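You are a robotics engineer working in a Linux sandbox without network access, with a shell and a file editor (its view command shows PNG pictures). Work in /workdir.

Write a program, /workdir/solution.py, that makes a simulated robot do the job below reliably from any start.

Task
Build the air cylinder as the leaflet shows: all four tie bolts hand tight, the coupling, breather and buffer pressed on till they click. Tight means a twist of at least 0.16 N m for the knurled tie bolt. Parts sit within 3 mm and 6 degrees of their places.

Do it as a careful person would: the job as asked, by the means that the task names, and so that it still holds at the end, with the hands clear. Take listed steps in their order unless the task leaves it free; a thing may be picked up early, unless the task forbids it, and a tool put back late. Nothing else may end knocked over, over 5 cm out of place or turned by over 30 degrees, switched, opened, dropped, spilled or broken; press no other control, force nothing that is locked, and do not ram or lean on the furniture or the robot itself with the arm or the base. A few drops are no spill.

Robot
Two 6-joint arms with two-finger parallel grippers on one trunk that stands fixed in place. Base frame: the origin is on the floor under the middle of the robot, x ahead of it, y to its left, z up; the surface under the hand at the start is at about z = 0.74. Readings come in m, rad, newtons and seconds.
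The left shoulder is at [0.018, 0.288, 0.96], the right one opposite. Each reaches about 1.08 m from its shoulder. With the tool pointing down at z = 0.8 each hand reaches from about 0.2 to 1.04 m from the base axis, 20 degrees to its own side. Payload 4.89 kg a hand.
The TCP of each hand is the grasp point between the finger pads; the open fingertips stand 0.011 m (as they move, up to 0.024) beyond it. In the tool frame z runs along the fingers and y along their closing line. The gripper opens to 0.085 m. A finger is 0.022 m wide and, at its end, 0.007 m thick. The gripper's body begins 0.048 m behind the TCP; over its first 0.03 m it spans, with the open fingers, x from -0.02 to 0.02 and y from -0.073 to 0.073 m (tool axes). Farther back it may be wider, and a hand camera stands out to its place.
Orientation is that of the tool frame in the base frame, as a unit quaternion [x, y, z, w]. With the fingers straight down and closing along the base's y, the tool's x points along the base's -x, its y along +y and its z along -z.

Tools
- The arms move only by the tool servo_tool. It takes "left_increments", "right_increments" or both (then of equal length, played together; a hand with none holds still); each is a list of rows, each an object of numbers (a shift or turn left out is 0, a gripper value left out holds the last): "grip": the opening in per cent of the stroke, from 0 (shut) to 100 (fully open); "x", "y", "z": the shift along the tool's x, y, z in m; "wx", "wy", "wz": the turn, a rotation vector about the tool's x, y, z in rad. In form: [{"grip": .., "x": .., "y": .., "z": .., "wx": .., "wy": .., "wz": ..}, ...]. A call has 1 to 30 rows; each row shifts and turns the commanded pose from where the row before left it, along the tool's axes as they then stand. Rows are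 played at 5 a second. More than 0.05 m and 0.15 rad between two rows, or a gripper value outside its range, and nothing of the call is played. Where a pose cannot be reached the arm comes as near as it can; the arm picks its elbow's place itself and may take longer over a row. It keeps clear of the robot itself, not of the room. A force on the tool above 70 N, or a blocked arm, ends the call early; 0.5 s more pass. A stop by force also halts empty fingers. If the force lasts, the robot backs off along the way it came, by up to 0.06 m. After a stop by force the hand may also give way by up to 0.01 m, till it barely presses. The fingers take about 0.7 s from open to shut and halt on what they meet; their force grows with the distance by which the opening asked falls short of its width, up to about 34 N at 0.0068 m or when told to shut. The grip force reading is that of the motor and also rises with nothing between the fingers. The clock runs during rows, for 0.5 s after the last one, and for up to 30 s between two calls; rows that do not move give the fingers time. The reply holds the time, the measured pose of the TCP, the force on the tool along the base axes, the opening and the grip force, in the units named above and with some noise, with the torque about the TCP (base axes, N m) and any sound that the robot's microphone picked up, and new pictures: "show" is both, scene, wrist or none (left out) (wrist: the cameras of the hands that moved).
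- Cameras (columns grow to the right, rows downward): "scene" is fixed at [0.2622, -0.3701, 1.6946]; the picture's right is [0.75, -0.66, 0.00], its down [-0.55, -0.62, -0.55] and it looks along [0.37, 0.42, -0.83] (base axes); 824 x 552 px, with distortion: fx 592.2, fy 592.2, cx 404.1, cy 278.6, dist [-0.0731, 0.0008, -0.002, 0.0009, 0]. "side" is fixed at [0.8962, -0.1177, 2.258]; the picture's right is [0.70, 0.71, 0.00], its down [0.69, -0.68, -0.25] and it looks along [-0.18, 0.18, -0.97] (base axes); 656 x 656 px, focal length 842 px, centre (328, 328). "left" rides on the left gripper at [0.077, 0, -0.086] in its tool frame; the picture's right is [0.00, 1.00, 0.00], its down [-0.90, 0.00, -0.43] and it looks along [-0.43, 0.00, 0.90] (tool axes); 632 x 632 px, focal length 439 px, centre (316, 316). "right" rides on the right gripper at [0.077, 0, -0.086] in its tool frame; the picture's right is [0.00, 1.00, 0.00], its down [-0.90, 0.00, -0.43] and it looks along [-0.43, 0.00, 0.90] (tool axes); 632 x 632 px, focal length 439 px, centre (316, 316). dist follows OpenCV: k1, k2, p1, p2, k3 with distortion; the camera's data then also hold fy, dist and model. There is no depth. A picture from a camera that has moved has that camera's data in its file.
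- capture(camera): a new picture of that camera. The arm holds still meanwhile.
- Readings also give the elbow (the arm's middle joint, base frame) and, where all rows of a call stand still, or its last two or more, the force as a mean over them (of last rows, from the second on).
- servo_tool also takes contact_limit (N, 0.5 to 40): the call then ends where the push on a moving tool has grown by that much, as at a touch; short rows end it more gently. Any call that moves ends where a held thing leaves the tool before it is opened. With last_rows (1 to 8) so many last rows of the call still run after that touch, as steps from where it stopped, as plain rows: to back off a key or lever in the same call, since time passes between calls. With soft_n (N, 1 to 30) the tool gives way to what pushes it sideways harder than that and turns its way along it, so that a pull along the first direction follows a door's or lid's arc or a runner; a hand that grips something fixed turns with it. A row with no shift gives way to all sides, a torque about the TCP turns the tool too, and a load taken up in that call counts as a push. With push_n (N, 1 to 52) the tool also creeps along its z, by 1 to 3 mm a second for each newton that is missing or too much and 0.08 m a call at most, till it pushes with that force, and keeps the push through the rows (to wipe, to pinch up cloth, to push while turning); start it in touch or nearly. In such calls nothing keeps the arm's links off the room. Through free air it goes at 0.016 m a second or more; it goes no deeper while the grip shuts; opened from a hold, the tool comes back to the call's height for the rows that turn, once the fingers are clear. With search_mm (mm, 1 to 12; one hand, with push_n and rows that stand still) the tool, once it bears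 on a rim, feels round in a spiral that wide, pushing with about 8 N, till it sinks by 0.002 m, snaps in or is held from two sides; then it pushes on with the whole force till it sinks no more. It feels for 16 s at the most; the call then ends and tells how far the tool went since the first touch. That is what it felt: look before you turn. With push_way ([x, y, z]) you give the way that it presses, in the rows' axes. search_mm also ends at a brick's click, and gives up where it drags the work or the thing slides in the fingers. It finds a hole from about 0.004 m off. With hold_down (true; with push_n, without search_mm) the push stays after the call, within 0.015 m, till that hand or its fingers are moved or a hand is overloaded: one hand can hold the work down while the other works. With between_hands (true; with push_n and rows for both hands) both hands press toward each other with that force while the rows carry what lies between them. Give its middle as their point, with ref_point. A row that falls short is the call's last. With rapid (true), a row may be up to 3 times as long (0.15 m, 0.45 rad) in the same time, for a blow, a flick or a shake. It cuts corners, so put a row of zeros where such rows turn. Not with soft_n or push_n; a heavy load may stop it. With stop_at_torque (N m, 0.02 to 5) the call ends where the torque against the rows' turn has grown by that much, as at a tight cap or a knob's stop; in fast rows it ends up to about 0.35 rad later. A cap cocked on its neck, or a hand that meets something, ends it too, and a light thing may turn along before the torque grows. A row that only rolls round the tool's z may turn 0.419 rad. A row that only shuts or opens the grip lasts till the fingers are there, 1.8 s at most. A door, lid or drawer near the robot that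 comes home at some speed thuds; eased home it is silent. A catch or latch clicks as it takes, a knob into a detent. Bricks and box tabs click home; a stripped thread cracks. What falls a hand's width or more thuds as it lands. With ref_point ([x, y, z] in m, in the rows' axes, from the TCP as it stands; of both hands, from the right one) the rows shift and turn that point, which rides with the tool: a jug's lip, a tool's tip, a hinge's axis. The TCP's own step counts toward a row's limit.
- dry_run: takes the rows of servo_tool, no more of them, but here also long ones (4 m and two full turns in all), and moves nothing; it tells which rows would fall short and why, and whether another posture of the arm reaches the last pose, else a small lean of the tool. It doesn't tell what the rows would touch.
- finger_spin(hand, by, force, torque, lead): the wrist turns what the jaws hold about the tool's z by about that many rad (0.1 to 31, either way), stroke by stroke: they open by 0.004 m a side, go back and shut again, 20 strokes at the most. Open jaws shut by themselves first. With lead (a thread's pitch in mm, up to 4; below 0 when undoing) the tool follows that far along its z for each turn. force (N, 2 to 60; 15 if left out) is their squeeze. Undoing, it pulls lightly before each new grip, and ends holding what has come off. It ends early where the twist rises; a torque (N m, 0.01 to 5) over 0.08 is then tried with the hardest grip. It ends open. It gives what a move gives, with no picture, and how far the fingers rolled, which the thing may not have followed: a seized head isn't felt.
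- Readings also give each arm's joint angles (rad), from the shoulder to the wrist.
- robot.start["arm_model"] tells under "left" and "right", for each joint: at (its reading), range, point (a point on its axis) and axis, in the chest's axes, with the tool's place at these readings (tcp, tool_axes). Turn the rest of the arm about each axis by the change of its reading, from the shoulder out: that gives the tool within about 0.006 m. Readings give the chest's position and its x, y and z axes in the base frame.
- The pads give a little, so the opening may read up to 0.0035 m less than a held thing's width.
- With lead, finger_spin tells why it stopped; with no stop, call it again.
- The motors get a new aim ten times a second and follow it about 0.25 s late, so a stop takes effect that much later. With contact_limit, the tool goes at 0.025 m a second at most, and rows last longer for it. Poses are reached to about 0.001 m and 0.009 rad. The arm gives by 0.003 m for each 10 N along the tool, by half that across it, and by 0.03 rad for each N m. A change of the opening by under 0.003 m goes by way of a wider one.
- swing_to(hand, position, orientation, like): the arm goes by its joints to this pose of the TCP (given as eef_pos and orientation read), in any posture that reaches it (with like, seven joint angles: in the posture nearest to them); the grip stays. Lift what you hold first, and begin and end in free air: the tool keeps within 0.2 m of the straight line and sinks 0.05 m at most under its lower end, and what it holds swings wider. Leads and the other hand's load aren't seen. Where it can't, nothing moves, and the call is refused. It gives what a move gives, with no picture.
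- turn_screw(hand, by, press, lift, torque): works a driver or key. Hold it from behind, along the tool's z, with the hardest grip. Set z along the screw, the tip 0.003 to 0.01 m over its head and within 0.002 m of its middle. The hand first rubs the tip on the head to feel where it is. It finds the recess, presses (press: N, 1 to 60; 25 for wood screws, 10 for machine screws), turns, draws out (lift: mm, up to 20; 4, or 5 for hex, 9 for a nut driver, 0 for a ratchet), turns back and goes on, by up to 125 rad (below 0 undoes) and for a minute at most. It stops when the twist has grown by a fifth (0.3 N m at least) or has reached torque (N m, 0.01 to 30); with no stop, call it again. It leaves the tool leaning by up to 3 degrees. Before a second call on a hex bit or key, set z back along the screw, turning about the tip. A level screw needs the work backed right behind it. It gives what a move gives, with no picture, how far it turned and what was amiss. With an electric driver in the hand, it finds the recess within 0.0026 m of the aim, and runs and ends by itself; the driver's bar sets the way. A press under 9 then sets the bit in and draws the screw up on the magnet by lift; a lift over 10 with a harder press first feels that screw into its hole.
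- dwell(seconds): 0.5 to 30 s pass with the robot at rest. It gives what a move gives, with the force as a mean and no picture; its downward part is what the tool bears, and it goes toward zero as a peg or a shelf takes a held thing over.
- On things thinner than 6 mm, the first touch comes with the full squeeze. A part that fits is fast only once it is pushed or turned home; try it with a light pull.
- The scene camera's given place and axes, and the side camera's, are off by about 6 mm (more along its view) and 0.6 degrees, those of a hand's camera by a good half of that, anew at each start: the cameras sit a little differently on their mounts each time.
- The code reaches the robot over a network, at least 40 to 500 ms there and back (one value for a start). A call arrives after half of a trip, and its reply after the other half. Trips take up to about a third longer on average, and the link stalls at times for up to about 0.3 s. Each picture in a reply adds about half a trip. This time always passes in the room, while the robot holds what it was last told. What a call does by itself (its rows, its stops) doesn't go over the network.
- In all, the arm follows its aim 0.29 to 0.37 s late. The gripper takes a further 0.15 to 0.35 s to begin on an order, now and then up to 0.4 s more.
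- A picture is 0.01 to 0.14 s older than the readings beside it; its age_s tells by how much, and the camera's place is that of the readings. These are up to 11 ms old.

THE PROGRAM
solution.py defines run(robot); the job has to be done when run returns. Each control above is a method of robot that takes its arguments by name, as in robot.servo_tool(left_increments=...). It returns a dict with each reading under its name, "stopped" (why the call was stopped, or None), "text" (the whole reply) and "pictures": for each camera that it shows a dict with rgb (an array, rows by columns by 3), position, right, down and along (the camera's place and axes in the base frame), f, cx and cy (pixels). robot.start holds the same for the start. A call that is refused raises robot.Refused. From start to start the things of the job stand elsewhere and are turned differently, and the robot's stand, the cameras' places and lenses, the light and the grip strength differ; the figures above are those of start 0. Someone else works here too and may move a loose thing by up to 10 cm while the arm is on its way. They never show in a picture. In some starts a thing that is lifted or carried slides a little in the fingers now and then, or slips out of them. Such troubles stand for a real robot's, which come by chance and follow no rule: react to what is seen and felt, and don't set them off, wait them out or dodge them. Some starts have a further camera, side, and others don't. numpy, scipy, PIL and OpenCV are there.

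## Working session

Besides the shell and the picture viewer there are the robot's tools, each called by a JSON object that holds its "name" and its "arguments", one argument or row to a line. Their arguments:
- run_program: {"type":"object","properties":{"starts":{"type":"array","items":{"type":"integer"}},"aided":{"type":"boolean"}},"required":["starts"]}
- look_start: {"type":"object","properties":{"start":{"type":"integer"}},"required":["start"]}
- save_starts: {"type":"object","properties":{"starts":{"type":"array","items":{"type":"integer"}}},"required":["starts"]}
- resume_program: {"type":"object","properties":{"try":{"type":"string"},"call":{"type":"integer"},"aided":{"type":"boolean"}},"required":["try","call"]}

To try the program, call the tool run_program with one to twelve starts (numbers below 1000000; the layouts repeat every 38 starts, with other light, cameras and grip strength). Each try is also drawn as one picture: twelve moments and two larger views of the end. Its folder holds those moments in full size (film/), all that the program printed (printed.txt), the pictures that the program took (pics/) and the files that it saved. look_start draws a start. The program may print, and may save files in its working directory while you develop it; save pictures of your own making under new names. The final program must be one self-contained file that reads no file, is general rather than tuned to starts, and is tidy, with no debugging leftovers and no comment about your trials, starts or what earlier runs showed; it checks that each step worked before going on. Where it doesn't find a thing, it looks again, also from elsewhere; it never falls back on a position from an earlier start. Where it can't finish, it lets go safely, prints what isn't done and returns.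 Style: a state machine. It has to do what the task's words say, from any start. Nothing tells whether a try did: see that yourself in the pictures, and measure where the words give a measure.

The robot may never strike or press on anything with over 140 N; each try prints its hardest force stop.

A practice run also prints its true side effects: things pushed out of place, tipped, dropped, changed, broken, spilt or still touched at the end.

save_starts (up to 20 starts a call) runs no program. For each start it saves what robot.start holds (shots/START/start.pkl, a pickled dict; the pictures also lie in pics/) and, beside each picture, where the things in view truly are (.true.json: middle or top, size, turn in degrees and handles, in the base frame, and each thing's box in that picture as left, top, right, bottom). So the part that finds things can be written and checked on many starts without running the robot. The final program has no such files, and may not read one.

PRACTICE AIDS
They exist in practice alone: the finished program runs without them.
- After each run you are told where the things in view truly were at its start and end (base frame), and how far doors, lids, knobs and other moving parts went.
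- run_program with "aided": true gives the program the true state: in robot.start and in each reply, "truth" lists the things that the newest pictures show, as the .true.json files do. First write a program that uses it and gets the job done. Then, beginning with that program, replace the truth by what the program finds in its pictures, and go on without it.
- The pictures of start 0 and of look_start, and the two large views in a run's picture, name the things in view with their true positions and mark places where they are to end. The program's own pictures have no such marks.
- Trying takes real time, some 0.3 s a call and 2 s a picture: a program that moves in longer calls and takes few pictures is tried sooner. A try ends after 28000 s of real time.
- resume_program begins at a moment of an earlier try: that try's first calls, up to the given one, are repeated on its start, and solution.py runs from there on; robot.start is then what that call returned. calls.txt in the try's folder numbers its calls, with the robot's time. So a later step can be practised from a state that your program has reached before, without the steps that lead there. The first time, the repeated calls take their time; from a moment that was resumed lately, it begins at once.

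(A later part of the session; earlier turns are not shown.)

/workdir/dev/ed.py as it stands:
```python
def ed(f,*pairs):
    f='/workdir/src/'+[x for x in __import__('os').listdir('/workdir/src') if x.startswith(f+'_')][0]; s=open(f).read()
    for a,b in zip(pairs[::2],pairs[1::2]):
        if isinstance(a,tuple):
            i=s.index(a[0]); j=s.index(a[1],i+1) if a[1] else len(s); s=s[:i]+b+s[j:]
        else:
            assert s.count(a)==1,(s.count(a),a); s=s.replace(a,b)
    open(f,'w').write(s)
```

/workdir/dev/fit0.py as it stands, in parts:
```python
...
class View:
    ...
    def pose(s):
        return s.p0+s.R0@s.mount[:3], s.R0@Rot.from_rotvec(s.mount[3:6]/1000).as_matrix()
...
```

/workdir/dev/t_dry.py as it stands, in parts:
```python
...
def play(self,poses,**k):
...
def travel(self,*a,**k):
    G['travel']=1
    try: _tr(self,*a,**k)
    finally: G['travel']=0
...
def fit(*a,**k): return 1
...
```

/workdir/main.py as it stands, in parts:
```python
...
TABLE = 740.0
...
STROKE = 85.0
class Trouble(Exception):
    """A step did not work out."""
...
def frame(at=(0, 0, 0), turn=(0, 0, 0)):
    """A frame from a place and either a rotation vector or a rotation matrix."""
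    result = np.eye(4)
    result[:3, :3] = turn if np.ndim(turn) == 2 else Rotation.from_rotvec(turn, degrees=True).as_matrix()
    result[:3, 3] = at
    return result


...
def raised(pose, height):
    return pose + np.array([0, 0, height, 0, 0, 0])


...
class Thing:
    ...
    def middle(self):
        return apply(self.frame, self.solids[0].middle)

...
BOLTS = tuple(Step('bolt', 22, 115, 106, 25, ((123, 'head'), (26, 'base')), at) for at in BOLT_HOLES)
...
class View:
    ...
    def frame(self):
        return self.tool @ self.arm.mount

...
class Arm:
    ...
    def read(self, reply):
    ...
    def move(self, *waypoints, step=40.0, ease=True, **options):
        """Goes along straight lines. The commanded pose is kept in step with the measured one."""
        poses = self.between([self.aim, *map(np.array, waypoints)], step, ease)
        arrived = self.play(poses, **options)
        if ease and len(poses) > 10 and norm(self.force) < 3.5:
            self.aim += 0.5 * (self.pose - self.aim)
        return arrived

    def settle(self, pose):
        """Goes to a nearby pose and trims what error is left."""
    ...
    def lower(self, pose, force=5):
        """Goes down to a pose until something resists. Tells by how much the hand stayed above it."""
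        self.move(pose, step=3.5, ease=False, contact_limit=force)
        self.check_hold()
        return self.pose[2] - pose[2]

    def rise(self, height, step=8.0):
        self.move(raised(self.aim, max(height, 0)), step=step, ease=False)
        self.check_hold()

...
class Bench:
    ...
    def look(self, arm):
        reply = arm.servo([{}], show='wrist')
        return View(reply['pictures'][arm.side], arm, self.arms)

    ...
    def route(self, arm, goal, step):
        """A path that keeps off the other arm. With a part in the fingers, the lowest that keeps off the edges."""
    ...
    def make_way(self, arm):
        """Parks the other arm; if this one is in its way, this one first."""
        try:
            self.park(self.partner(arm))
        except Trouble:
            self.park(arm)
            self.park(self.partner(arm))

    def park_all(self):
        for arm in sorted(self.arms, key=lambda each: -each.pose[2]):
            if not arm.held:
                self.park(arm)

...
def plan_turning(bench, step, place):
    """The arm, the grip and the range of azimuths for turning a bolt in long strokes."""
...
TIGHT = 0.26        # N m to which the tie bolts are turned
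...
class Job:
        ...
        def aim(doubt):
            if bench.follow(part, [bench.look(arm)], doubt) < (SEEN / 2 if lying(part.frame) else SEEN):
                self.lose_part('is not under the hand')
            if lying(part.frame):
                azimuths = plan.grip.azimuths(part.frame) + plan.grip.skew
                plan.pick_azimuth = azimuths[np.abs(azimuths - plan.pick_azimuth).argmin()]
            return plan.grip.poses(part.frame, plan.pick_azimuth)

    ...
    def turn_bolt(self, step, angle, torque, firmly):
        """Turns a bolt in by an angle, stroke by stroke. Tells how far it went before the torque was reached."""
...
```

```bash
cd /workdir/dev; cat > e_tmp.py <<'EOF'
from ed import ed
ed('d','''        self.clicked = False
        self.read(start)
''','''        self.clicked = self.wary = False
        self.read(start)
''','''        self.held = None
        self.in_hand = np.eye(4)
''','''        self.held, self.held_width = None, 0.0
        self.in_hand = np.eye(4)
''','''self.twist = -reply[''','''self.twist = reply[''',
'''            self.move(pose, step=1, ease=False)

''','''            self.move(pose, step=1, ease=False)
        self.check_hold()

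''','''    def take(self, part, height):
''','''    def clear_view(self):
        """Opens the fingers wide, unless the hand leans so far that they could meet its own wrist."""
        gap = STROKE if abs(self.aim[4]) < 52 else 40
        if self.gap < gap - 5:
            self.grip(gap)

    def take(self, part, height):
''','''        self.clicked = False

    def check_hold(self):
        """Keeps a held thing's place up to date, and raises if it is no longer between the fingers."""
''','''        self.held_width, self.clicked = self.gap, False

    def check_hold(self):
        """Keeps a held thing's place up to date, and raises if the fingers have shut, or closed on a thinner one."""
''','''            if self.gap < 3:
''','''            if self.gap < max(3, self.held_width - 4.5):
''')
ed('e','''        step = 26 if arm.held else 40
        arrived = arm.move(*self.route(arm, np.array(goal, float), step), step=step, ease=ease)
        arm.check_hold()
        if not arrived:
''','''        """Takes a hand to a pose. An arm that was stopped on its last way feels its way."""
        step, care = 26 if arm.held else 40, {'contact_limit': 8} if arm.wary else {}
        arrived = arm.move(*self.route(arm, np.array(goal, float), step), step=step, ease=ease, **care)
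        arm.check_hold()
        arm.wary = not arrived
        if not arrived:
''','''        if arm.gap < STROKE - 5:
            arm.grip(STROKE)
        wish =''','''        wish =''','''        self.travel(arm, pose)
        return self.look(arm)
''','''        self.travel(arm, pose)
        arm.clear_view()
        return self.look(arm)
''')
ed('f',('TIGHT = 0.26','PATIENCE = 14'),'''TIGHT = 0.16        # N m that a tie bolt has to bear
FIRM = 0.25         # N m to which it is turned if the fingers don't slide on its knurl before that
FREE_TURNS = 3.7    # turns that it runs down before its collar nears the head
''','''            arm.grip(STROKE)
            for x, y in stations:
                bench.travel(arm, (x + turn, arm.sign * y, 1040, turn, (x - 790) / 13, 0))
''','''            for x, y in stations:
                bench.travel(arm, (x + turn, arm.sign * y, 1040, turn, (x - 790) / 13, 0))
                arm.clear_view()
''','''        self.arm.grip(STROKE)
''','''        self.arm.clear_view()
''','arm.lower(pose) > 2:','arm.lower(pose) > 3.5:',
'''                arm.rise(25, step=4)
        bench.park_all()
''','''                arm.rise(25, step=4)
            if arm.wary and not arm.held:
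                arm.move(arm.aim * (1, 1, 1, 1, 0.85, 0.85), step=10, ease=False, contact_limit=5)
        bench.park_all()
''',('''    def turn_bolt(''','''    # ---- states: ending'''),'''    @contextlib.contextmanager
    def round_bolt(self, step):
        """Has open fingers round a bolt's head. Gives the arm, its poses by azimuth, and the ends of a stroke."""
        bench, bolt = self.bench, self.built[step]

        def poses(azimuths):
            return grip.poses(frame((*bolt.middle[:2], TABLE + step.seat)), azimuths)

        arm, grip, start, end = plan_turning(bench, step, frame((*bolt.middle[:2], TABLE + step.seat)))
        bench.make_way(arm)
        arm.grip(step.width + 9)
        bench.travel(arm, raised(poses(start), 25))
        fit(bolt, [bench.look(arm)], bench.things, (2, 2, 0, 0, 0, 0))
        if not arm.move(poses(start), step=5, contact_limit=6):
            raise Trouble('the fingers do not get round a tie bolt')
        arm.settle(poses(start))
        yield arm, poses, start, end
        arm.grip(step.width + 9)
        bolt.frame = frame((*bolt.middle[:2], TABLE + step.seat - self.run_in[step] / 360))
        arm.rise(25, step=10)

    def spin_bolt(self, step):
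        """Spins a bolt in with a light grip, stroke by stroke, by its free turns or till it resists."""
        with self.round_bolt(step) as (arm, poses, start, end):
            def sweep(to, **options):
                stride = 8 if abs(arm.aim[4]) > 2 else 23
                azimuths = np.linspace(arm.aim[3], to, int(abs(to - arm.aim[3]) / stride) + 2)
                return arm.play(np.vstack([arm.aim, poses(azimuths)]), **options)

            while True:
                arm.grip(step.width - 3)
                free = sweep(max(end, start + self.run_in[step] - 360 * FREE_TURNS), stop_at_torque=0.12)
                self.run_in[step] += start - arm.pose[3]
                if not free or self.run_in[step] > 360 * FREE_TURNS - 20:
                    break
                arm.grip(step.width + 9)
                sweep(start)
                arm.settle(poses(start))

    def twist_bolt(self, step):
        """Turns a bolt on in short steps with the hardest grip. Tells whether the twist shows it to be tight."""
        with self.round_bolt(step) as (arm, poses, start, end):
            arm.grip(0)
            borne = 0
            for azimuth in np.arange(start - 8, end, -8):
                arm.move(poses(azimuth), step=15, ease=False)
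                borne += arm.twist > TIGHT
                if arm.twist > FIRM or borne == 5:
                    return True
        return borne > 1

    def run_down(self):
        """Runs all four bolts most of the way down, so that the head is not pulled askew."""
        for step in BOLTS:
            if self.run_in[step] < 360 * FREE_TURNS - 20:
                self.spin_bolt(step)
        return self.tighten

    def tighten(self):
        """Tightens the bolts crosswise, round after round, till each has been found tight twice."""
        found = Counter()
        for step in 8 * BOLTS:
            if found[step] < 2:
                found[step] += self.twist_bolt(step)
        self.tight = all(found.values())
        return self.choose if self.tight else self.withdraw

''')
ed('a','import functools','import contextlib\nimport functools')
EOF
python e_tmp.py; cd ..; for s in 21 17 6 20 4 5 8 12; do W=120 ./lg 024_start$s | sed -n '/INSERT spring/,/INSPECT head/p' | grep "fit\|cl5" | tail -5 | sed 's/fit[0-9]*//' | awk 'NR!=2' | cut -c1-75 | tr '\n' '|'; echo; done; cat dev/t_dry.py | head -60
```

```text
  piston 0.67 at [855.1 -49.6 775.7] d [0.1 0 0 ] lean 0.1 |  spring 0.43 at [856.6 -49.1 910.7] d [1.6 0.2 -0.2] lean 1.6 | #202 r cl5 [855.3 -49.2 875 20.2 -1.8 -0 ] F [0.4 -0.7 -1 ] T-0.05 gap 29.|  spring 0.33 at [854.9 -50.7 788.7] d [-0.1 -0.5 -2.3] lean 0.2 |
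  piston 0.82 at [805.9 -99.6 776.3] d [-0 -0.2 0 ] lean 0.3 |  spring 0.47 at [808 -99.9 913 ] d [1.6 -0.3 0.6] lean 0.7 | #213 l cl5 [806.1 -100.6 876.3 -20.2 9 -0.1] F [0.1 0.9 0.6] T-0.00 gap 29|  spring 0.57 at [806.2 -99.8 790.8] d [0.9 -0.1 -0.2] lean 0.3 |
  piston 0.64 at [806 50.4 775.6] d [0.1 0 0 ] lean 0.1 |  spring 0.38 at [807.8 50 910.6] d [0.9 -0.1 0.8] lean 0.9 | #209 l cl5 [805.7 50.1 877.2 -19.8 -0.9 -0 ] F [0.4 0.2 0.5] T0.04 gap 29.|  spring 0.40 at [804.5 50.1 790 ] d [-0.8 -0 -1 ] lean 0.3 |
  piston 0.76 at [804.9 -100.9 775.3] d [-0.1 -0.1 0 ] lean 0.2 |  spring 0.33 at [805.6 -101.5 910.4] d [0.1 -0.5 -0.6] lean 0.0 | #214 r cl5 [804.5 -100 874.3 20.1 -0.2 0.2] F [-0.8 0.7 -0.5] T0.01 gap 29|  spring 0.48 at [803.6 -100.8 789.3] d [-1.5 -0.7 -1.7] lean 0.7 |
  piston 0.77 at [804.8 0.6 775.9] d [-0 0 0.] lean 0.1 |  spring 0.41 at [806.4 -1.3 910.8] d [1.9 -1 -0.1] lean 1.8 | #221 l cl5 [805.8 1.5 876.5 -20 -1.4 -0 ] F [0.9 -0.1 -1.1] T0.03 gap 29.6|  spring 0.54 at [805 1.1 789.7] d [-0 1.4 -1.3] lean 0.6 |
  piston 0.68 at [805.9 -99.8 775.9] d [-0.1 -0.1 0 ] lean 0.1 |  spring 0.39 at [807.1 -100.3 909.4] d [0.9 -0.2 -0.5] lean 0.5 | #211 l cl5 [804.4 -99.8 878.2 -20.1 9.2 -0.1] F [0.6 -0.3 -0.7] T-0.00 gap|  spring 0.56 at [805.7 -100 790.2] d [0.6 -0.3 -0.8] lean 0.2 |
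  piston 0.69 at [803.7 -0.2 776.2] d [-0.3 0.2 0 ] lean 0.2 |  spring 0.34 at [804.9 -1.5 910.8] d [1.2 -0.9 0.4] lean 1.2 | #251 l cl5 [804.3 -0.4 875.2 -20.3 -1.3 0.2] F [-0.4 0.2 -0.5] T-0.04 gap |  spring 0.49 at [803.5 -0.8 789.7] d [-1.4 -0.3 -1.3] lean 0.6 |
  piston 0.70 at [805.5 99.2 776.4] d [0.1 0.1 0 ] lean 0.1 |  spring 0.39 at [807.3 98.4 912.9] d [1.8 -0.7 1 ] lean 1.8 | #207 l cl5 [804.5 99.7 874.7 -19.9 -1.9 0.1] F [0.9 -0.3 -0.1] T-0.00 gap |  spring 0.52 at [804.4 98.9 790 ] d [-0.4 -0.5 -1 ] lean 0.2 |
# kinematic dry run of the state machine with ideal perception
from ds import *
import copy,traceback
def world(s):
    f=f'tmp/world{s}.pkl'
    if not os.path.exists(f):
        A,V,W,T=load(s,False); W=[(w.kind,w.frame) for w in W if w.kind!='leaflet']
        if ('leaflet',0) in T:
            t=T['leaflet',0]; W.append(('leaflet',frame([*np.array(t['centre'][:2])*1000,740],(0,0,t['yaw']+90))@frame((-96.5,0,0))))
        st=A['left'].robot.start
        for p in st['pictures'].values(): p['rgb']=None
        pickle.dump((st,W),open(f,'wb'))
    return pickle.load(open(f,'rb'))
G={}
def play(self,poses,**k):
    B=G['B']; G['rows']+=len(poses)-1
    if not self.reaches(poses[3:],spare=-1).all(): 
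        i=self.reaches(poses,spare=-1).argmin(); (w,b,f),pan,roll=self.posture(poses[i]); G['notes'].append(f"REACH:{G['state']} {i}/{len(poses)} {poses[i].round()} r{norm(f-self.shoulder):.0f} roll{roll:.0f} y{f[1]:.0f}")
    if G['travel']:
        ob=B.obstacles(self.held,B.partner(self))
        c=np.array([self.clearance(p,self.gap,ob,self.held) for p in poses]); lim=min(8,c[0].min()-1,c[-1].min()-1)
        if c.min()<min(lim,5) or c.min()<0 and not self.held: G['notes'].append(f"CLOSE:{G['state']}:{c.min(0).round()}@{c.min(1).argmin()}/{len(c)}")
        if self.held and G.get('verbose'): print(self.held.kind,[round((tool_frame(p)@self.in_hand)[2,3]-TABLE) for p in poses])
    self.aim=poses[-1].copy(); self.pose=self.aim.copy(); self.frame=tool_frame(self.aim); return not('stop_at_torque' in k and k['stop_at_torque']>0.2)
Arm.play=play
def grip(self,gap): self.gap=G['J'].plan.grip.width if gap==0 and G['state']=='grasp' else min(gap,85)
Arm.grip=grip
def ptc(self): self.clicked=True
Arm.push_to_click=ptc
_tr=Bench.travel
def travel(self,*a,**k):
    G['travel']=1
    try: _tr(self,*a,**k)
    finally: G['travel']=0
Bench.travel=travel
Bench.look=lambda s,a:1; Bench.gone=lambda *a:False; Bench.follow=lambda *a,**k:1
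def fit(*a,**k): return 1
def fit_either(*a,**k): return 1
def turn_to_vent(*a): pass
def turn_to_socket(*a): pass
import ds; ds.fit=fit; ds.fit_either=fit_either; ds.turn_to_vent=turn_to_vent; ds.turn_to_socket=turn_to_socket
Job.locate_base=lambda *a:0; Job.measure_hold=lambda s,v:s.arm.check_hold()
Job.likeliest=lambda s,*a:[]; Bench.untangle=lambda b,sc,t,v:(1,t)
def make(s):
    st,W=world(s); J=Job(types.SimpleNamespace(start=st,Refused=KeyError)); B=J.bench
    B.things=[Thing(*w) for w in W]; J.base=[t for t in B.things if t.kind=='base'][0]
    B.area[:,1]=J.base.foot[1]+np.array([-620,620]); B.area[0,0]=J.base.foot[0]-229
    for a,e in zip(B.arms,B.area[::-1,1]): a.side_room=max(a.side_room,abs(e)+35)
    G.update(J=J,B=B,rows=0,notes=[],travel=0,state=''); return J
def go(J,until):
    state=J.choose; out=[]
    while state and not until():
        G['state']=state.__name__
        if state.__name__=='run_down':
            for b in BOLTS: J.turn_bolt(b,100,0.1,False)
            J.tight=True; state=J.choose; continue
        try: state=state()
        except Trouble as e: out.append(f"FAIL {G['state']} {e}"); break
        if G['state']=='push': out.append('PUSH')
        if G['state']=='approach' and state==J.grasp: p=J.plan; out.append(f"{J.step.kind[:4]}:{p.arm.side[0]}{p.grip.tilt}{'' if p.grip.turn is None else 't%d'%p.grip.turn}"+('' if p.final else f'R{lean(p.goal):.0f}'))
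```

```bash
cd /workdir && ls && wc -l src/*.py && cat mk && cat dev/t_dry.py
```

```text
__pycache__
dev
lg
lq
main.py
mk
pics
runs
shots
solution.py
src
start0
tmp
  101 src/a_geometry.py
  215 src/b_models.py
  393 src/c_vision.py
  217 src/d_arm.py
  517 src/e_bench.py
  516 src/f_job.py
 1959 total
#!/bin/bash
# mk [run_dir call] : build the development solution.py
cd /workdir; cat src/*.py > main.py; cat main.py dev/wrap.py $HOOK > solution.py
if [ -n "$1" ]; then echo "RESUME=($2,'$(base64 -w0 runs/$1/job_$2.pkl)')" >> solution.py; else echo "RESUME=None" >> solution.py; fi
python -m py_compile solution.py; date
# kinematic dry run of the state machine with ideal perception
from ds import *
import copy,traceback
def world(s):
    f=f'tmp/world{s}.pkl'
    if not os.path.exists(f):
        A,V,W,T=load(s,False); W=[(w.kind,w.frame) for w in W if w.kind!='leaflet']
        if ('leaflet',0) in T:
            t=T['leaflet',0]; W.append(('leaflet',frame([*np.array(t['centre'][:2])*1000,740],(0,0,t['yaw']+90))@frame((-96.5,0,0))))
        st=A['left'].robot.start
        for p in st['pictures'].values(): p['rgb']=None
        pickle.dump((st,W),open(f,'wb'))
    return pickle.load(open(f,'rb'))
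G={}
def play(self,poses,**k):
    B=G['B']; G['rows']+=len(poses)-1
    if not self.reaches(poses[3:],spare=-1).all(): 
        i=self.reaches(poses,spare=-1).argmin(); (w,b,f),pan,roll=self.posture(poses[i]); G['notes'].append(f"REACH:{G['state']} {i}/{len(poses)} {poses[i].round()} r{norm(f-self.shoulder):.0f} roll{roll:.0f} y{f[1]:.0f}")
    if G['travel']:
        ob=B.obstacles(self.held,B.partner(self))
        c=np.array([self.clearance(p,self.gap,ob,self.held) for p in poses]); lim=min(8,c[0].min()-1,c[-1].min()-1)
        if c.min()<min(lim,5) or c.min()<0 and not self.held: G['notes'].append(f"CLOSE:{G['state']}:{c.min(0).round()}@{c.min(1).argmin()}/{len(c)}")
        if self.held and G.get('verbose'): print(self.held.kind,[round((tool_frame(p)@self.in_hand)[2,3]-TABLE) for p in poses])
    self.aim=poses[-1].copy(); self.pose=self.aim.copy(); self.frame=tool_frame(self.aim); return not('stop_at_torque' in k and k['stop_at_torque']>0.2)
Arm.play=play
def grip(self,gap): self.gap=G['J'].plan.grip.width if gap==0 and G['state']=='grasp' else min(gap,85)
Arm.grip=grip
def ptc(self): self.clicked=True
Arm.push_to_click=ptc
_tr=Bench.travel
def travel(self,*a,**k):
    G['travel']=1
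    try: _tr(self,*a,**k)
    finally: G['travel']=0
Bench.travel=travel
Bench.look=lambda s,a:1; Bench.gone=lambda *a:False; Bench.follow=lambda *a,**k:1
def fit(*a,**k): return 1
def fit_either(*a,**k): return 1
def turn_to_vent(*a): pass
def turn_to_socket(*a): pass
import ds; ds.fit=fit; ds.fit_either=fit_either; ds.turn_to_vent=turn_to_vent; ds.turn_to_socket=turn_to_socket
Job.locate_base=lambda *a:0; Job.measure_hold=lambda s,v:s.arm.check_hold()
Job.likeliest=lambda s,*a:[]; Bench.untangle=lambda b,sc,t,v:(1,t)
def make(s):
    st,W=world(s); J=Job(types.SimpleNamespace(start=st,Refused=KeyError)); B=J.bench
    B.things=[Thing(*w) for w in W]; J.base=[t for t in B.things if t.kind=='base'][0]
    B.area[:,1]=J.base.foot[1]+np.array([-620,620]); B.area[0,0]=J.base.foot[0]-229
    for a,e in zip(B.arms,B.area[::-1,1]): a.side_room=max(a.side_room,abs(e)+35)
    G.update(J=J,B=B,rows=0,notes=[],travel=0,state=''); return J
def go(J,until):
    state=J.choose; out=[]
    while state and not until():
        G['state']=state.__name__
        if state.__name__=='run_down':
            for b in BOLTS: J.turn_bolt(b,100,0.1,False)
            J.tight=True; state=J.choose; continue
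        try: state=state()
        except Trouble as e: out.append(f"FAIL {G['state']} {e}"); break
        if G['state']=='push': out.append('PUSH')
        if G['state']=='approach' and state==J.grasp: p=J.plan; out.append(f"{J.step.kind[:4]}:{p.arm.side[0]}{p.grip.tilt}{'' if p.grip.turn is None else 't%d'%p.grip.turn}"+('' if p.final else f'R{lean(p.goal):.0f}'))
    return out
def whole(s):
    t0=time.time(); J=make(s); out=go(J,lambda:False); return f"{s} {' '.join(out)} rows {G['rows']} {G['notes']} {time.time()-t0:.0f}s"
def scene(seed,kinds=None):
    R=np.random.default_rng(seed); s=STARTS[seed%12]; J=make(s); B=J.bench
    kinds=kinds or ['coupling','bolt','bolt','bolt','breather','spring','tube','bush','buffer','piston','barrel']
    kind=kinds[R.integers(len(kinds))]; pitch=FALLEN.get(kind,180); kind=kind.rstrip('!'); idx=R.choice([i for i,st in enumerate(STEPS) if st.kind==kind])
    for i,st in enumerate(STEPS[:idx+1]):
        J.step=st; p=min([t for t in J.loose if t.kind==st.kind],key=lambda t:norm(t.foot-J.base.foot))
        if i<idx: p.frame=J.seat; J.built[st]=p
    J.tight=True; home=p.foot.copy()
    while True:
        t=R.random(); spot=(home*t+J.base.foot*(1-t))[:2]+R.normal(0,40,2); h=R.uniform(-180,180)
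        p.frame=frame((*spot,0))@resting(kind,pitch,h)
        if p.corners[:,0].min()>B.area[0,0] and all(o.depth(p.skin)<=0 and p.depth(o.skin)<=0 for o in B.things if o is not p): break
    gap=cKDTree(B.obstacles(p)).query(p.skin)[0].min()
    return J,STEPS[idx],f"{seed} s{s} {kind} at {spot.round()} h{h:.0f} gap {gap:.0f}"
def fallen(seed):
    t0=time.time(); J,st,label=scene(seed,sys.argv[4:]); out=go(J,lambda:st in J.built)
    return st in J.built,f"{label} {' '.join(out)} {G['notes']} {time.time()-t0:.0f}s"
if __name__=='__main__':
    from multiprocessing import Pool
    if sys.argv[1]=='one': G['verbose']=1; print(whole(int(sys.argv[2])))
    if sys.argv[1]=='whole':
        for r in Pool(2).imap(whole,STARTS): print(r,flush=True)
    if sys.argv[1]=='fallen':
        n=0;ok=0
        for good,r in Pool(2).imap(fallen,range(int(sys.argv[2]),int(sys.argv[3]))):
            n+=1; ok+=good
            if not good or 'PUSH' in r or '[]' not in r or os.environ.get('V'): print(r,flush=True)
        print(ok,'of',n)
```

```bash
cd /workdir && cat src/f_job.py | head -520
```

```text
# ---------------------------------------------------------------- the job

TIGHT = 0.16        # N m that a tie bolt has to bear
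FIRM = 0.25         # N m to which it is turned if the fingers don't slide on its knurl before that
FREE_TURNS = 3.7    # turns that it runs down before its collar nears the head
PATIENCE = 14       # setbacks at one step after which the job is given up
REVERSIBLE = ('barrel', 'tube', 'spring', 'ring', 'buffer')     # parts whose ends have the same outline
STOCK = ('leaflet', 'stand', 'board', 'ring', 'head', 'barrel', 'tube', 'coupling', 'bolt', 'bush', 'breather',
         'piston', 'buffer', 'spring')      # things that are easily mistaken come after their lookalikes


class Job:
    """The state machine. Each state is a method that returns the next state."""

    def __init__(self, robot):
        self.robot = robot
        self.bench = Bench(robot)
        self.views = []
        self.base = None
        self.built = {}
        self.run_in = Counter()
        self.tight = self.pressed = self.certain = False
        self.step = self.part = self.plan = self.origin = None
        self.setbacks = Counter()
        self.letdowns = []

    def run(self):
        state = self.survey
        while state:
            try:
                state = state()
            except (Trouble, self.robot.Refused, ValueError) as trouble:
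                print(f'Setback: {trouble}')
                self.setbacks[self.step] += 1
                if self.setbacks[self.step] > PATIENCE + 3:
                    state = self.report
                else:
                    state = self.after_slip if isinstance(trouble, Slip) else self.recover

    # ---- helpers

    @property
    def arm(self):
        return self.plan.arm

    @property
    def loose(self):
        return [thing for thing in self.bench.things if thing not in (self.base, *self.built.values())]

    def host(self, kind):
        return next(thing for thing in (self.base, *self.built.values()) if thing.kind == kind)

    def place_on(self, host, height):
        """The frame of the step's part at a height, in line with its place on a host."""
        return frame((*apply(host.frame, (*self.step.at, 0))[:2], TABLE + height), self.base.frame[:3, :3])

    @property
    def seat(self):
        return self.place_on(self.base, self.step.seat)

    def locate_base(self, views):
        """Follows the base, with all that is built on it, to where the views show it. Tells how far that is."""
        bench, before = self.bench, self.base.frame
        score = fit(self.base, views, bench.things, (2, 2, 0, 0, 0, 1))
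        if score < SURE:
            everything, bench.things = bench.things, self.loose
            rivals = [(merit - 0.05, rival.frame) for merit, rival in bench.search('base', views, count=3)]
            bench.things = everything
            score, self.base.frame = max([(score, self.base.frame), *rivals], key=lambda entry: entry[0])
        if score < 0.8 * SEEN:
            self.base.frame = before
            raise Trouble('the base is not in sight')
        for thing in self.built.values():
            thing.frame = self.base.frame @ inv(before) @ thing.frame
        return norm(self.base.foot - before[:3, 3])

    def likeliest(self, kind, views, thorough, area=None):
        """The candidates for a kind of thing, best first. Spots that have let the hand down count for less."""
        def merit(entry):
            score, thing = entry
            letdowns = sum(old.kind == kind and norm(old.middle - thing.middle) < 20 for old in self.letdowns)
            return score * (0.9 if score > SURE else 0.6) ** letdowns * (0.87 if lying(thing.frame) else 1)

        return sorted(self.bench.candidates(kind, views, thorough, area), key=merit, reverse=True)

    def enlist(self, kind, least):
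        """Searches the survey's pictures for the missing things of a kind and adds them to the bench."""
        known = [thing for thing in self.bench.things if thing.kind == kind]
        count = len(BOLTS) if kind == 'bolt' else 1
        if len(known) >= count:
            return
        for score, thing in self.likeliest(kind, self.views, any(self.setbacks.values())):
            if score > least and len(known) < count and all(norm(thing.middle - twin.middle) > 18 for twin in known):
                known.append(thing)
                self.bench.things.append(thing)
                least = SEEN

    def lose_part(self, why):
        self.bench.things = [thing for thing in self.bench.things if thing is not self.part]
        self.letdowns.append(self.part)
        raise Trouble(f'the {self.part.kind} {why}')

    def measure_hold(self, views):
        """Measures how the part sits in the fingers, allowing for a slide."""
        arm, part = self.arm, self.part
        arm.check_hold()
        pads = arm.frame @ frame((0, 0, fingertip(arm.gap) - 6))
        spin = 1.0 * (part.kind == 'head')
        fit_either(part, views, self.bench.things, (0.5, 0.3, 0.5, 0.5, 1, spin), (3, 0.3, 5, 0.5, 6, 3 * spin), pads)
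        arm.in_hand = inv(arm.frame) @ part.frame

    def seated(self, views):
        """Tells whether the views show the part in its place."""
        self.locate_base(views)
        self.part.frame = self.seat
        score = fit(self.part, views, self.bench.things, (0.7, 0.7, 1.5, 0.5, 0.5, 2 * (self.step.kind == 'head')))
        error = inv(self.seat) @ self.part.frame
        return score > 0.8 * SEEN and norm(error[:3, 3]) < 2.6 and lean(error) < 4 and abs(bearing(error[:3, 0])) < 5

    # ---- states: finding things

    def survey(self):
        """Looks the table over from both hands, going no farther out than the table is seen to reach."""
        bench = self.bench
        self.views = []
        turn = 25 * (self.setbacks[self.step] % 3 - 1) * (self.setbacks[self.step] > 1)

        def visit(arm, stations):
            for x, y in stations:
                bench.travel(arm, (x + turn, arm.sign * y, 1040, turn, (x - 790) / 13, 0))
                arm.clear_view()
                self.views.append(bench.look(arm))

        for arm in bench.arms:
            bench.make_way(arm)
            visit(arm, ((660, 300), (660, 100), (850, 100), (850, 300)))
        for arm, edge in zip(bench.arms[::-1], bench.area):
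            out = 300
            bench.measure_table(self.views)
            while abs(edge[1]) - out > 250 and out < 600:
                out = min(abs(edge[1]) - 120, out + 220)
                visit(arm, ((850, out), (660, out)))
                bench.measure_table(self.views)
            bench.park(arm)
        return self.take_stock if self.base else self.calibrate

    def calibrate(self):
        """Finds the base and uses it to measure how the cameras sit on the hands."""
        bench = self.bench
        bench.things = []
        found = bench.search('base', self.views, count=3)
        if not found or found[0][0] < SEEN:
            raise Trouble('the base is not in sight')
        base = found[0][1]
        bench.things = [base]
        target = apply(base.frame, (0, 0, 20))
        views = [view for view in self.views if view.inside(view.project(target), 60)]
        for arm in bench.arms:
            for turn, elevation in ((-80, 58), (0, 45), (0, 88), (80, 58)):
                poses = bench.view_poses(arm, target, bearing(target - arm.shoulder) + turn, elevation, 260)
                for pose in itertools.islice((pose for pose in poses if pose[2] > TABLE + 170), 1):
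                    bench.travel(arm, pose)
                    views.append(bench.look(arm))
            bench.park(arm)
        if calibrate(base, views, []) < SEEN:
            raise Trouble('the views of the base do not agree')
        self.base = base
        return self.take_stock

    def take_stock(self):
        """Checks the known things against the survey's pictures and searches them for the rest."""
        bench = self.bench
        self.locate_base(bench.nearest_views(self.views, self.base.foot))
        for thing in self.loose:
            if bench.follow(thing, self.views, 2) < SURE:
                bench.things.remove(thing)
        for kind in STOCK:
            self.enlist(kind, SEEN)
        if self.step:
            self.enlist(self.step.kind, HINT)
        return self.choose

    def choose(self):
        """Takes up the leaflet's next step."""
        self.step = next((step for step in STEPS if step not in self.built), None)
        if self.step is None or self.setbacks[self.step] > PATIENCE:
            return self.withdraw
        if BOLTS[-1] in self.built and not self.tight:
            return self.run_down
        parts = [thing for thing in self.loose if thing.kind == self.step.kind]
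        if not parts:
            raise Trouble(f'the {self.step.kind} is not in sight')
        self.part = min(parts, key=lambda thing: (not lying(thing.frame), norm(thing.foot - self.base.foot)))
        return self.inspect

    def inspect(self):
        """Looks from a safe height at how the part rests and whether the things round it are still there."""
        bench, kind, spot = self.bench, self.step.kind, self.part.middle
        arm = bench.nearest_arm(spot)
        bench.make_way(arm)
        azimuth = bearing(spot - arm.shoulder)
        views = [bench.look_at(arm, spot, azimuth, 68, 330, self.part)]
        for thing in self.loose:
            if thing is not self.part and bench.gone(thing, views[0]):
                bench.things.remove(thing)
                raise Trouble(f'the {thing.kind} is no longer where it was')
        self.certain = bench.follow(self.part, views, 2) > 0.9 * SURE and norm(self.part.middle - spot) < 4
        if not self.certain or lean(self.part.frame) > 3 or self.setbacks[self.step]:
            views += [bench.look_at(arm, spot, azimuth + turn, 48, 230, self.part) for turn in (-60, 60)]
            bench.things.remove(self.part)
            found = self.likeliest(kind, views, True, spot[:2] + np.array([[-100], [100]])) + [(0, self.part)]
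            score, part = bench.untangle(*found[0], views)
            if score < SURE:
                score, part = bench.untangle(score, part, views)
            if score < SEEN:
                self.lose_part('is no longer where it was')
            self.part, self.certain = part, score > 0.9 * SURE
            bench.things.append(part)
            if norm(part.middle - spot) > 40:
                self.setbacks[self.step] += 1
                return self.choose
        if kind in REVERSIBLE and (self.part.frame[0, 2] > 0 if lying(self.part.frame) else inverted(self.part.frame)):
            self.part.turn_over()
        if kind == 'head':
            turn_to_vent(self.part, views)
        elif kind == 'buffer':
            turn_to_socket(self.part, views, bench.things)
        return self.approach

    # ---- states: moving a part

    def approach(self):
        """Plans where the part goes and brings the open hand over it."""
        bench = self.bench
        plan = plan_next_transfer(bench, self.step, self.part, self.seat)
        if plan is None:
            return self.push
        self.plan = plan
        bench.make_way(self.arm)
        self.arm.grip(plan.grip.width + plan.grip.opening)
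        bench.travel(self.arm, raised(plan.grip.poses(self.part.frame, plan.pick_azimuth), 50))
        return self.grasp

    def push(self):
        """Pushes a part that the fingers can't get round into the open."""
        bench, part = self.bench, self.part
        plan = self.certain and plan_push(bench, part)
        if not plan:
            self.lose_part('cannot be gripped where it is')
        arm, start, end = plan
        bench.make_way(arm)
        arm.grip(0)
        bench.travel(arm, raised(start, 55))
        if arm.lower(start, 3) < 3:
            arm.move(arm.aim + end - start, step=3, ease=False, contact_limit=5)
            part.frame = frame((arm.aim - start)[:3] * (1, 1, 0)) @ part.frame
            arm.move(arm.aim + (start - end) / 15, step=3, ease=False)
        arm.rise(55)
        bench.park(arm)
        self.setbacks[self.step] += 1
        return self.choose

    def grasp(self):
        """Comes down round the part, looking before and after, grips it and lifts it."""
        bench, arm, part, plan = self.bench, self.arm, self.part, self.plan

        def aim(doubt):
            if bench.follow(part, [bench.look(arm)], doubt) < (SEEN / 2 if lying(part.frame) else SEEN):
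                self.lose_part('is not under the hand')
            if lying(part.frame):
                azimuths = plan.grip.azimuths(part.frame) + plan.grip.skew
                plan.pick_azimuth = azimuths[np.abs(azimuths - plan.pick_azimuth).argmin()]
            return plan.grip.poses(part.frame, plan.pick_azimuth)

        def give_up(why):
            bench.failed_grips.append(plan.grip)
            self.lose_part(why)

        pose = aim(2.5)
        arm.move(raised(pose, 35), step=10)
        if arm.lower(pose) > 3.5:
            give_up('is blocked')
        arm.settle(aim(1))
        arm.grip(plan.grip.width + 4)
        arm.grip(0)
        if abs(arm.gap - plan.grip.width) > 3.5:
            give_up('is not between the fingers')
        self.origin, self.pressed = part.frame, False
        arm.take(part, plan.grip.height)
        arm.rise(50 if part.kind == 'bolt' and not lying(part.frame) else 12, step=4)
        if lying(part.frame) and norm((part.skin - self.base.foot)[:, :2], axis=1).min() < 65:
            outward = (arm.aim[:3] - self.base.foot) * (1, 1, 0)
            arm.move(raised(arm.aim, 10) + np.r_[35 * outward / norm(outward), 0, 0, 0], step=4, contact_limit=4)
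        return self.carry if plan.final else self.set_down

    def set_down(self):
        """Sets the part down gently, to take it anew."""
        bench, arm, plan = self.bench, self.arm, self.plan
        like = plan.grip.poses(plan.goal, plan.place_azimuth)
        bench.travel(arm, raised(like, 50))
        self.measure_hold([bench.look(arm)])
        pose = like if plan.grip.turn else arm.pose_for(plan.goal, like)
        arm.settle(raised(pose, 48))
        arm.lower(raised(pose, -0.5), 3)
        arm.grip(plan.grip.width + RELEASE)
        arm.held, self.part.frame = None, plan.goal
        arm.grip(plan.grip.width + plan.grip.opening)
        arm.rise(50)
        self.setbacks[self.step] += 1
        return self.choose

    def carry(self):
        height, host = self.step.gates[0]
        like = self.plan.grip.poses(self.plan.goal, self.plan.place_azimuth)
        self.bench.travel(self.arm, self.arm.pose_for(self.place_on(self.host(host), height + 18), like))
        return self.insert

    # ---- states: fitting a part

    def insert(self):
        """Lines the part up under both cameras and lowers it through each of its gates."""
        bench, arm, step = self.bench, self.arm, self.step
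        watcher = bench.partner(arm)
        target = self.place_on(self.base, 0.6 * step.gates[0][0] + max(25, 0.4 * step.hold))[:3, 3]
        sides = wrap(arm.aim[3] + np.array([-120, -60, 60, 120]))
        side_view = bench.look_at(watcher, target, sides[np.abs(sides + watcher.sign * 45).argmin()], 24, 250)
        depths = [height + 5 for height, _ in step.gates[1:]] + [step.seat]
        for (height, kind), depth in zip(step.gates, depths):
            host = self.host(kind)
            for attempt in range(4):
                views, side_view = [side_view or bench.look(watcher), bench.look(arm)], None
                if self.locate_base(views) > 8:
                    raise Trouble('the base has moved')
                if host is not self.base:
                    fit(host, views, bench.things, (0.4, 0.4, 0, 0, 0, kind == 'head'))
                self.measure_hold(views)
                over = arm.pose_for(self.place_on(host, height + 2), arm.aim)
                arm.settle(over)
                stroke = min(height + 2 - depth, lowest_tip(over, step.width) - TABLE - step.floor)
                short = arm.lower(raised(over, -stroke))
                if short < (7.5 if step.clicks and not step.floor else 1.5):
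                    break
                arm.move(raised(over, 3), step=4)
            else:
                raise Trouble(f'the {step.kind} does not go in')
        return self.push_home if step.clicks and not step.floor else self.release

    def push_home(self):
        self.arm.push_to_click()
        self.pressed = True
        return self.release

    def release(self):
        arm = self.arm
        arm.grip(self.step.width + RELEASE)
        arm.held, self.part.frame = None, self.seat
        self.bench.failed_grips.clear()
        arm.rise(max(thing.top for thing in (self.part, *self.built.values())) + 35 - arm.aim[2])
        return self.press if self.step.clicks and not arm.clicked else self.verify

    def press(self):
        """Presses on the part's top with the shut fingertips till it clicks."""
        arm = self.arm
        arm.grip(0)
        arm.lower(raised(arm.aim, self.part.top + fingertip(0) - arm.aim[2]), 3)
        arm.push_to_click()
        self.pressed = True
        arm.rise(25)
        return self.verify

    def verify(self):
        """Checks under both cameras that the part sits in its place."""
        self.arm.clear_view()
        if not self.seated([self.bench.look(arm) for arm in self.bench.arms]):
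            return self.examine
        self.built[self.step] = self.part
        return self.choose

    # ---- states: setbacks

    def examine(self):
        """Looks at the part's place from more sides. A part that sits there badly is taken and fitted anew."""
        bench, part = self.bench, self.part
        part.frame = self.seat
        views = []
        for arm in bench.arms:
            bench.park_all()
            azimuth = bearing(part.middle - arm.shoulder)
            views += [bench.look_at(arm, part.middle, azimuth - arm.sign * turn, elevation, 250)
                      for turn, elevation in ((0, 78), (40, 40))]
        unpressed = self.step.clicks and not self.pressed
        if self.seated(views) and not unpressed:
            self.built[self.step] = part
            return self.choose
        part.frame = frame(3 * UP) @ self.seat
        if fit(part, views, bench.things, (3, 3, 4, 4, 4, 5 * (part.kind == 'head'))) < SEEN:
            self.lose_part('is not in its place')
        self.setbacks[self.step] += 1
        self.certain = False
        if unpressed and norm((part.foot - self.seat[:3, 3])[:2]) < 2.5 and lean(part.frame) < 8:
            bench.make_way(self.arm)
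            bench.travel(self.arm, raised(self.plan.grip.poses(self.plan.goal, self.plan.place_azimuth), 40))
            return self.press
        return self.approach if self.setbacks[self.step] <= PATIENCE else self.withdraw

    def after_slip(self):
        """A part that slipped out over its place may have fallen into it; any other is searched for."""
        if self.plan.final and norm((self.part.foot - self.seat[:3, 3])[:2]) < 25:
            self.arm.grip(self.step.width + RELEASE)
            return self.examine
        self.bench.things.remove(self.part)
        return self.recover

    def recover(self):
        """Backs the hands off. A held part gets one more try and is then put back; else the table is looked over."""
        bench, setbacks = self.bench, self.setbacks[self.step]
        for arm in sorted(bench.arms, key=lambda each: -each.pose[2]):
            if not arm.held:
                arm.grip(arm.gap + 8)
            if arm.pose[2] < TABLE + 200:
                arm.rise(25, step=4)
            if arm.wary and not arm.held:
                arm.move(arm.aim * (1, 1, 1, 1, 0.85, 0.85), step=10, ease=False, contact_limit=5)
        bench.park_all()
        if not (self.plan and self.arm.held):
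            return self.survey if setbacks <= PATIENCE else self.withdraw
        if self.plan.final and setbacks % 2 and setbacks <= PATIENCE:
            return self.carry
        bench.failed_grips.append(self.plan.grip)
        self.plan = replace(self.plan, place_azimuth=self.plan.pick_azimuth, goal=self.origin, final=False)
        return self.set_down

    # ---- states: the tie bolts

    @contextlib.contextmanager
    def round_bolt(self, step):
        """Has open fingers round a bolt's head. Gives the arm, its poses by azimuth, and the ends of a stroke."""
        bench, bolt = self.bench, self.built[step]

        def poses(azimuths):
            return grip.poses(frame((*bolt.middle[:2], TABLE + step.seat)), azimuths)

        arm, grip, start, end = plan_turning(bench, step, frame((*bolt.middle[:2], TABLE + step.seat)))
        bench.make_way(arm)
        arm.grip(step.width + 9)
        bench.travel(arm, raised(poses(start), 25))
        fit(bolt, [bench.look(arm)], bench.things, (2, 2, 0, 0, 0, 0))
        if not arm.move(poses(start), step=5, contact_limit=6):
            raise Trouble('the fingers do not get round a tie bolt')
        arm.settle(poses(start))
        yield arm, poses, start, end
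        arm.grip(step.width + 9)
        bolt.frame = frame((*bolt.middle[:2], TABLE + step.seat - self.run_in[step] / 360))
        arm.rise(25, step=10)

    def spin_bolt(self, step):
        """Spins a bolt in with a light grip, stroke by stroke, by its free turns or till it resists."""
        with self.round_bolt(step) as (arm, poses, start, end):
            def sweep(to, **options):
                stride = 8 if abs(arm.aim[4]) > 2 else 23
                azimuths = np.linspace(arm.aim[3], to, int(abs(to - arm.aim[3]) / stride) + 2)
                return arm.play(np.vstack([arm.aim, poses(azimuths)]), **options)

            while True:
                arm.grip(step.width - 3)
                free = sweep(max(end, start + self.run_in[step] - 360 * FREE_TURNS), stop_at_torque=0.12)
                self.run_in[step] += start - arm.pose[3]
                if not free or self.run_in[step] > 360 * FREE_TURNS - 20:
                    break
                arm.grip(step.width + 9)
                sweep(start)
                arm.settle(poses(start))

    def twist_bolt(self, step):
        """Turns a bolt on in short steps with the hardest grip. Tells whether the twist shows it to be tight."""
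        with self.round_bolt(step) as (arm, poses, start, end):
            arm.grip(0)
            borne = 0
            for azimuth in np.arange(start - 8, end, -8):
                arm.move(poses(azimuth), step=15, ease=False)
                borne += arm.twist > TIGHT
                if arm.twist > FIRM or borne == 5:
                    return True
        return borne > 1

    def run_down(self):
        """Runs all four bolts most of the way down, so that the head is not pulled askew."""
        for step in BOLTS:
            if self.run_in[step] < 360 * FREE_TURNS - 20:
                self.spin_bolt(step)
        return self.tighten

    def tighten(self):
        """Tightens the bolts crosswise, round after round, till each has been found tight twice."""
        found = Counter()
        for step in 8 * BOLTS:
            if found[step] < 2:
                found[step] += self.twist_bolt(step)
        self.tight = all(found.values())
        return self.choose if self.tight else self.withdraw

    # ---- states: ending

    def withdraw(self):
        self.bench.park_all()
        return self.report

    def report(self):
        missing = [f'fitting the {step.kind}' for step in STEPS if step not in self.built]
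        if not self.tight:
            missing.append('tightening the tie bolts')
        print('Not done: ' + ', '.join(missing) if missing else 'The air cylinder is built.')


def run(robot):
    Job(robot).run()
```

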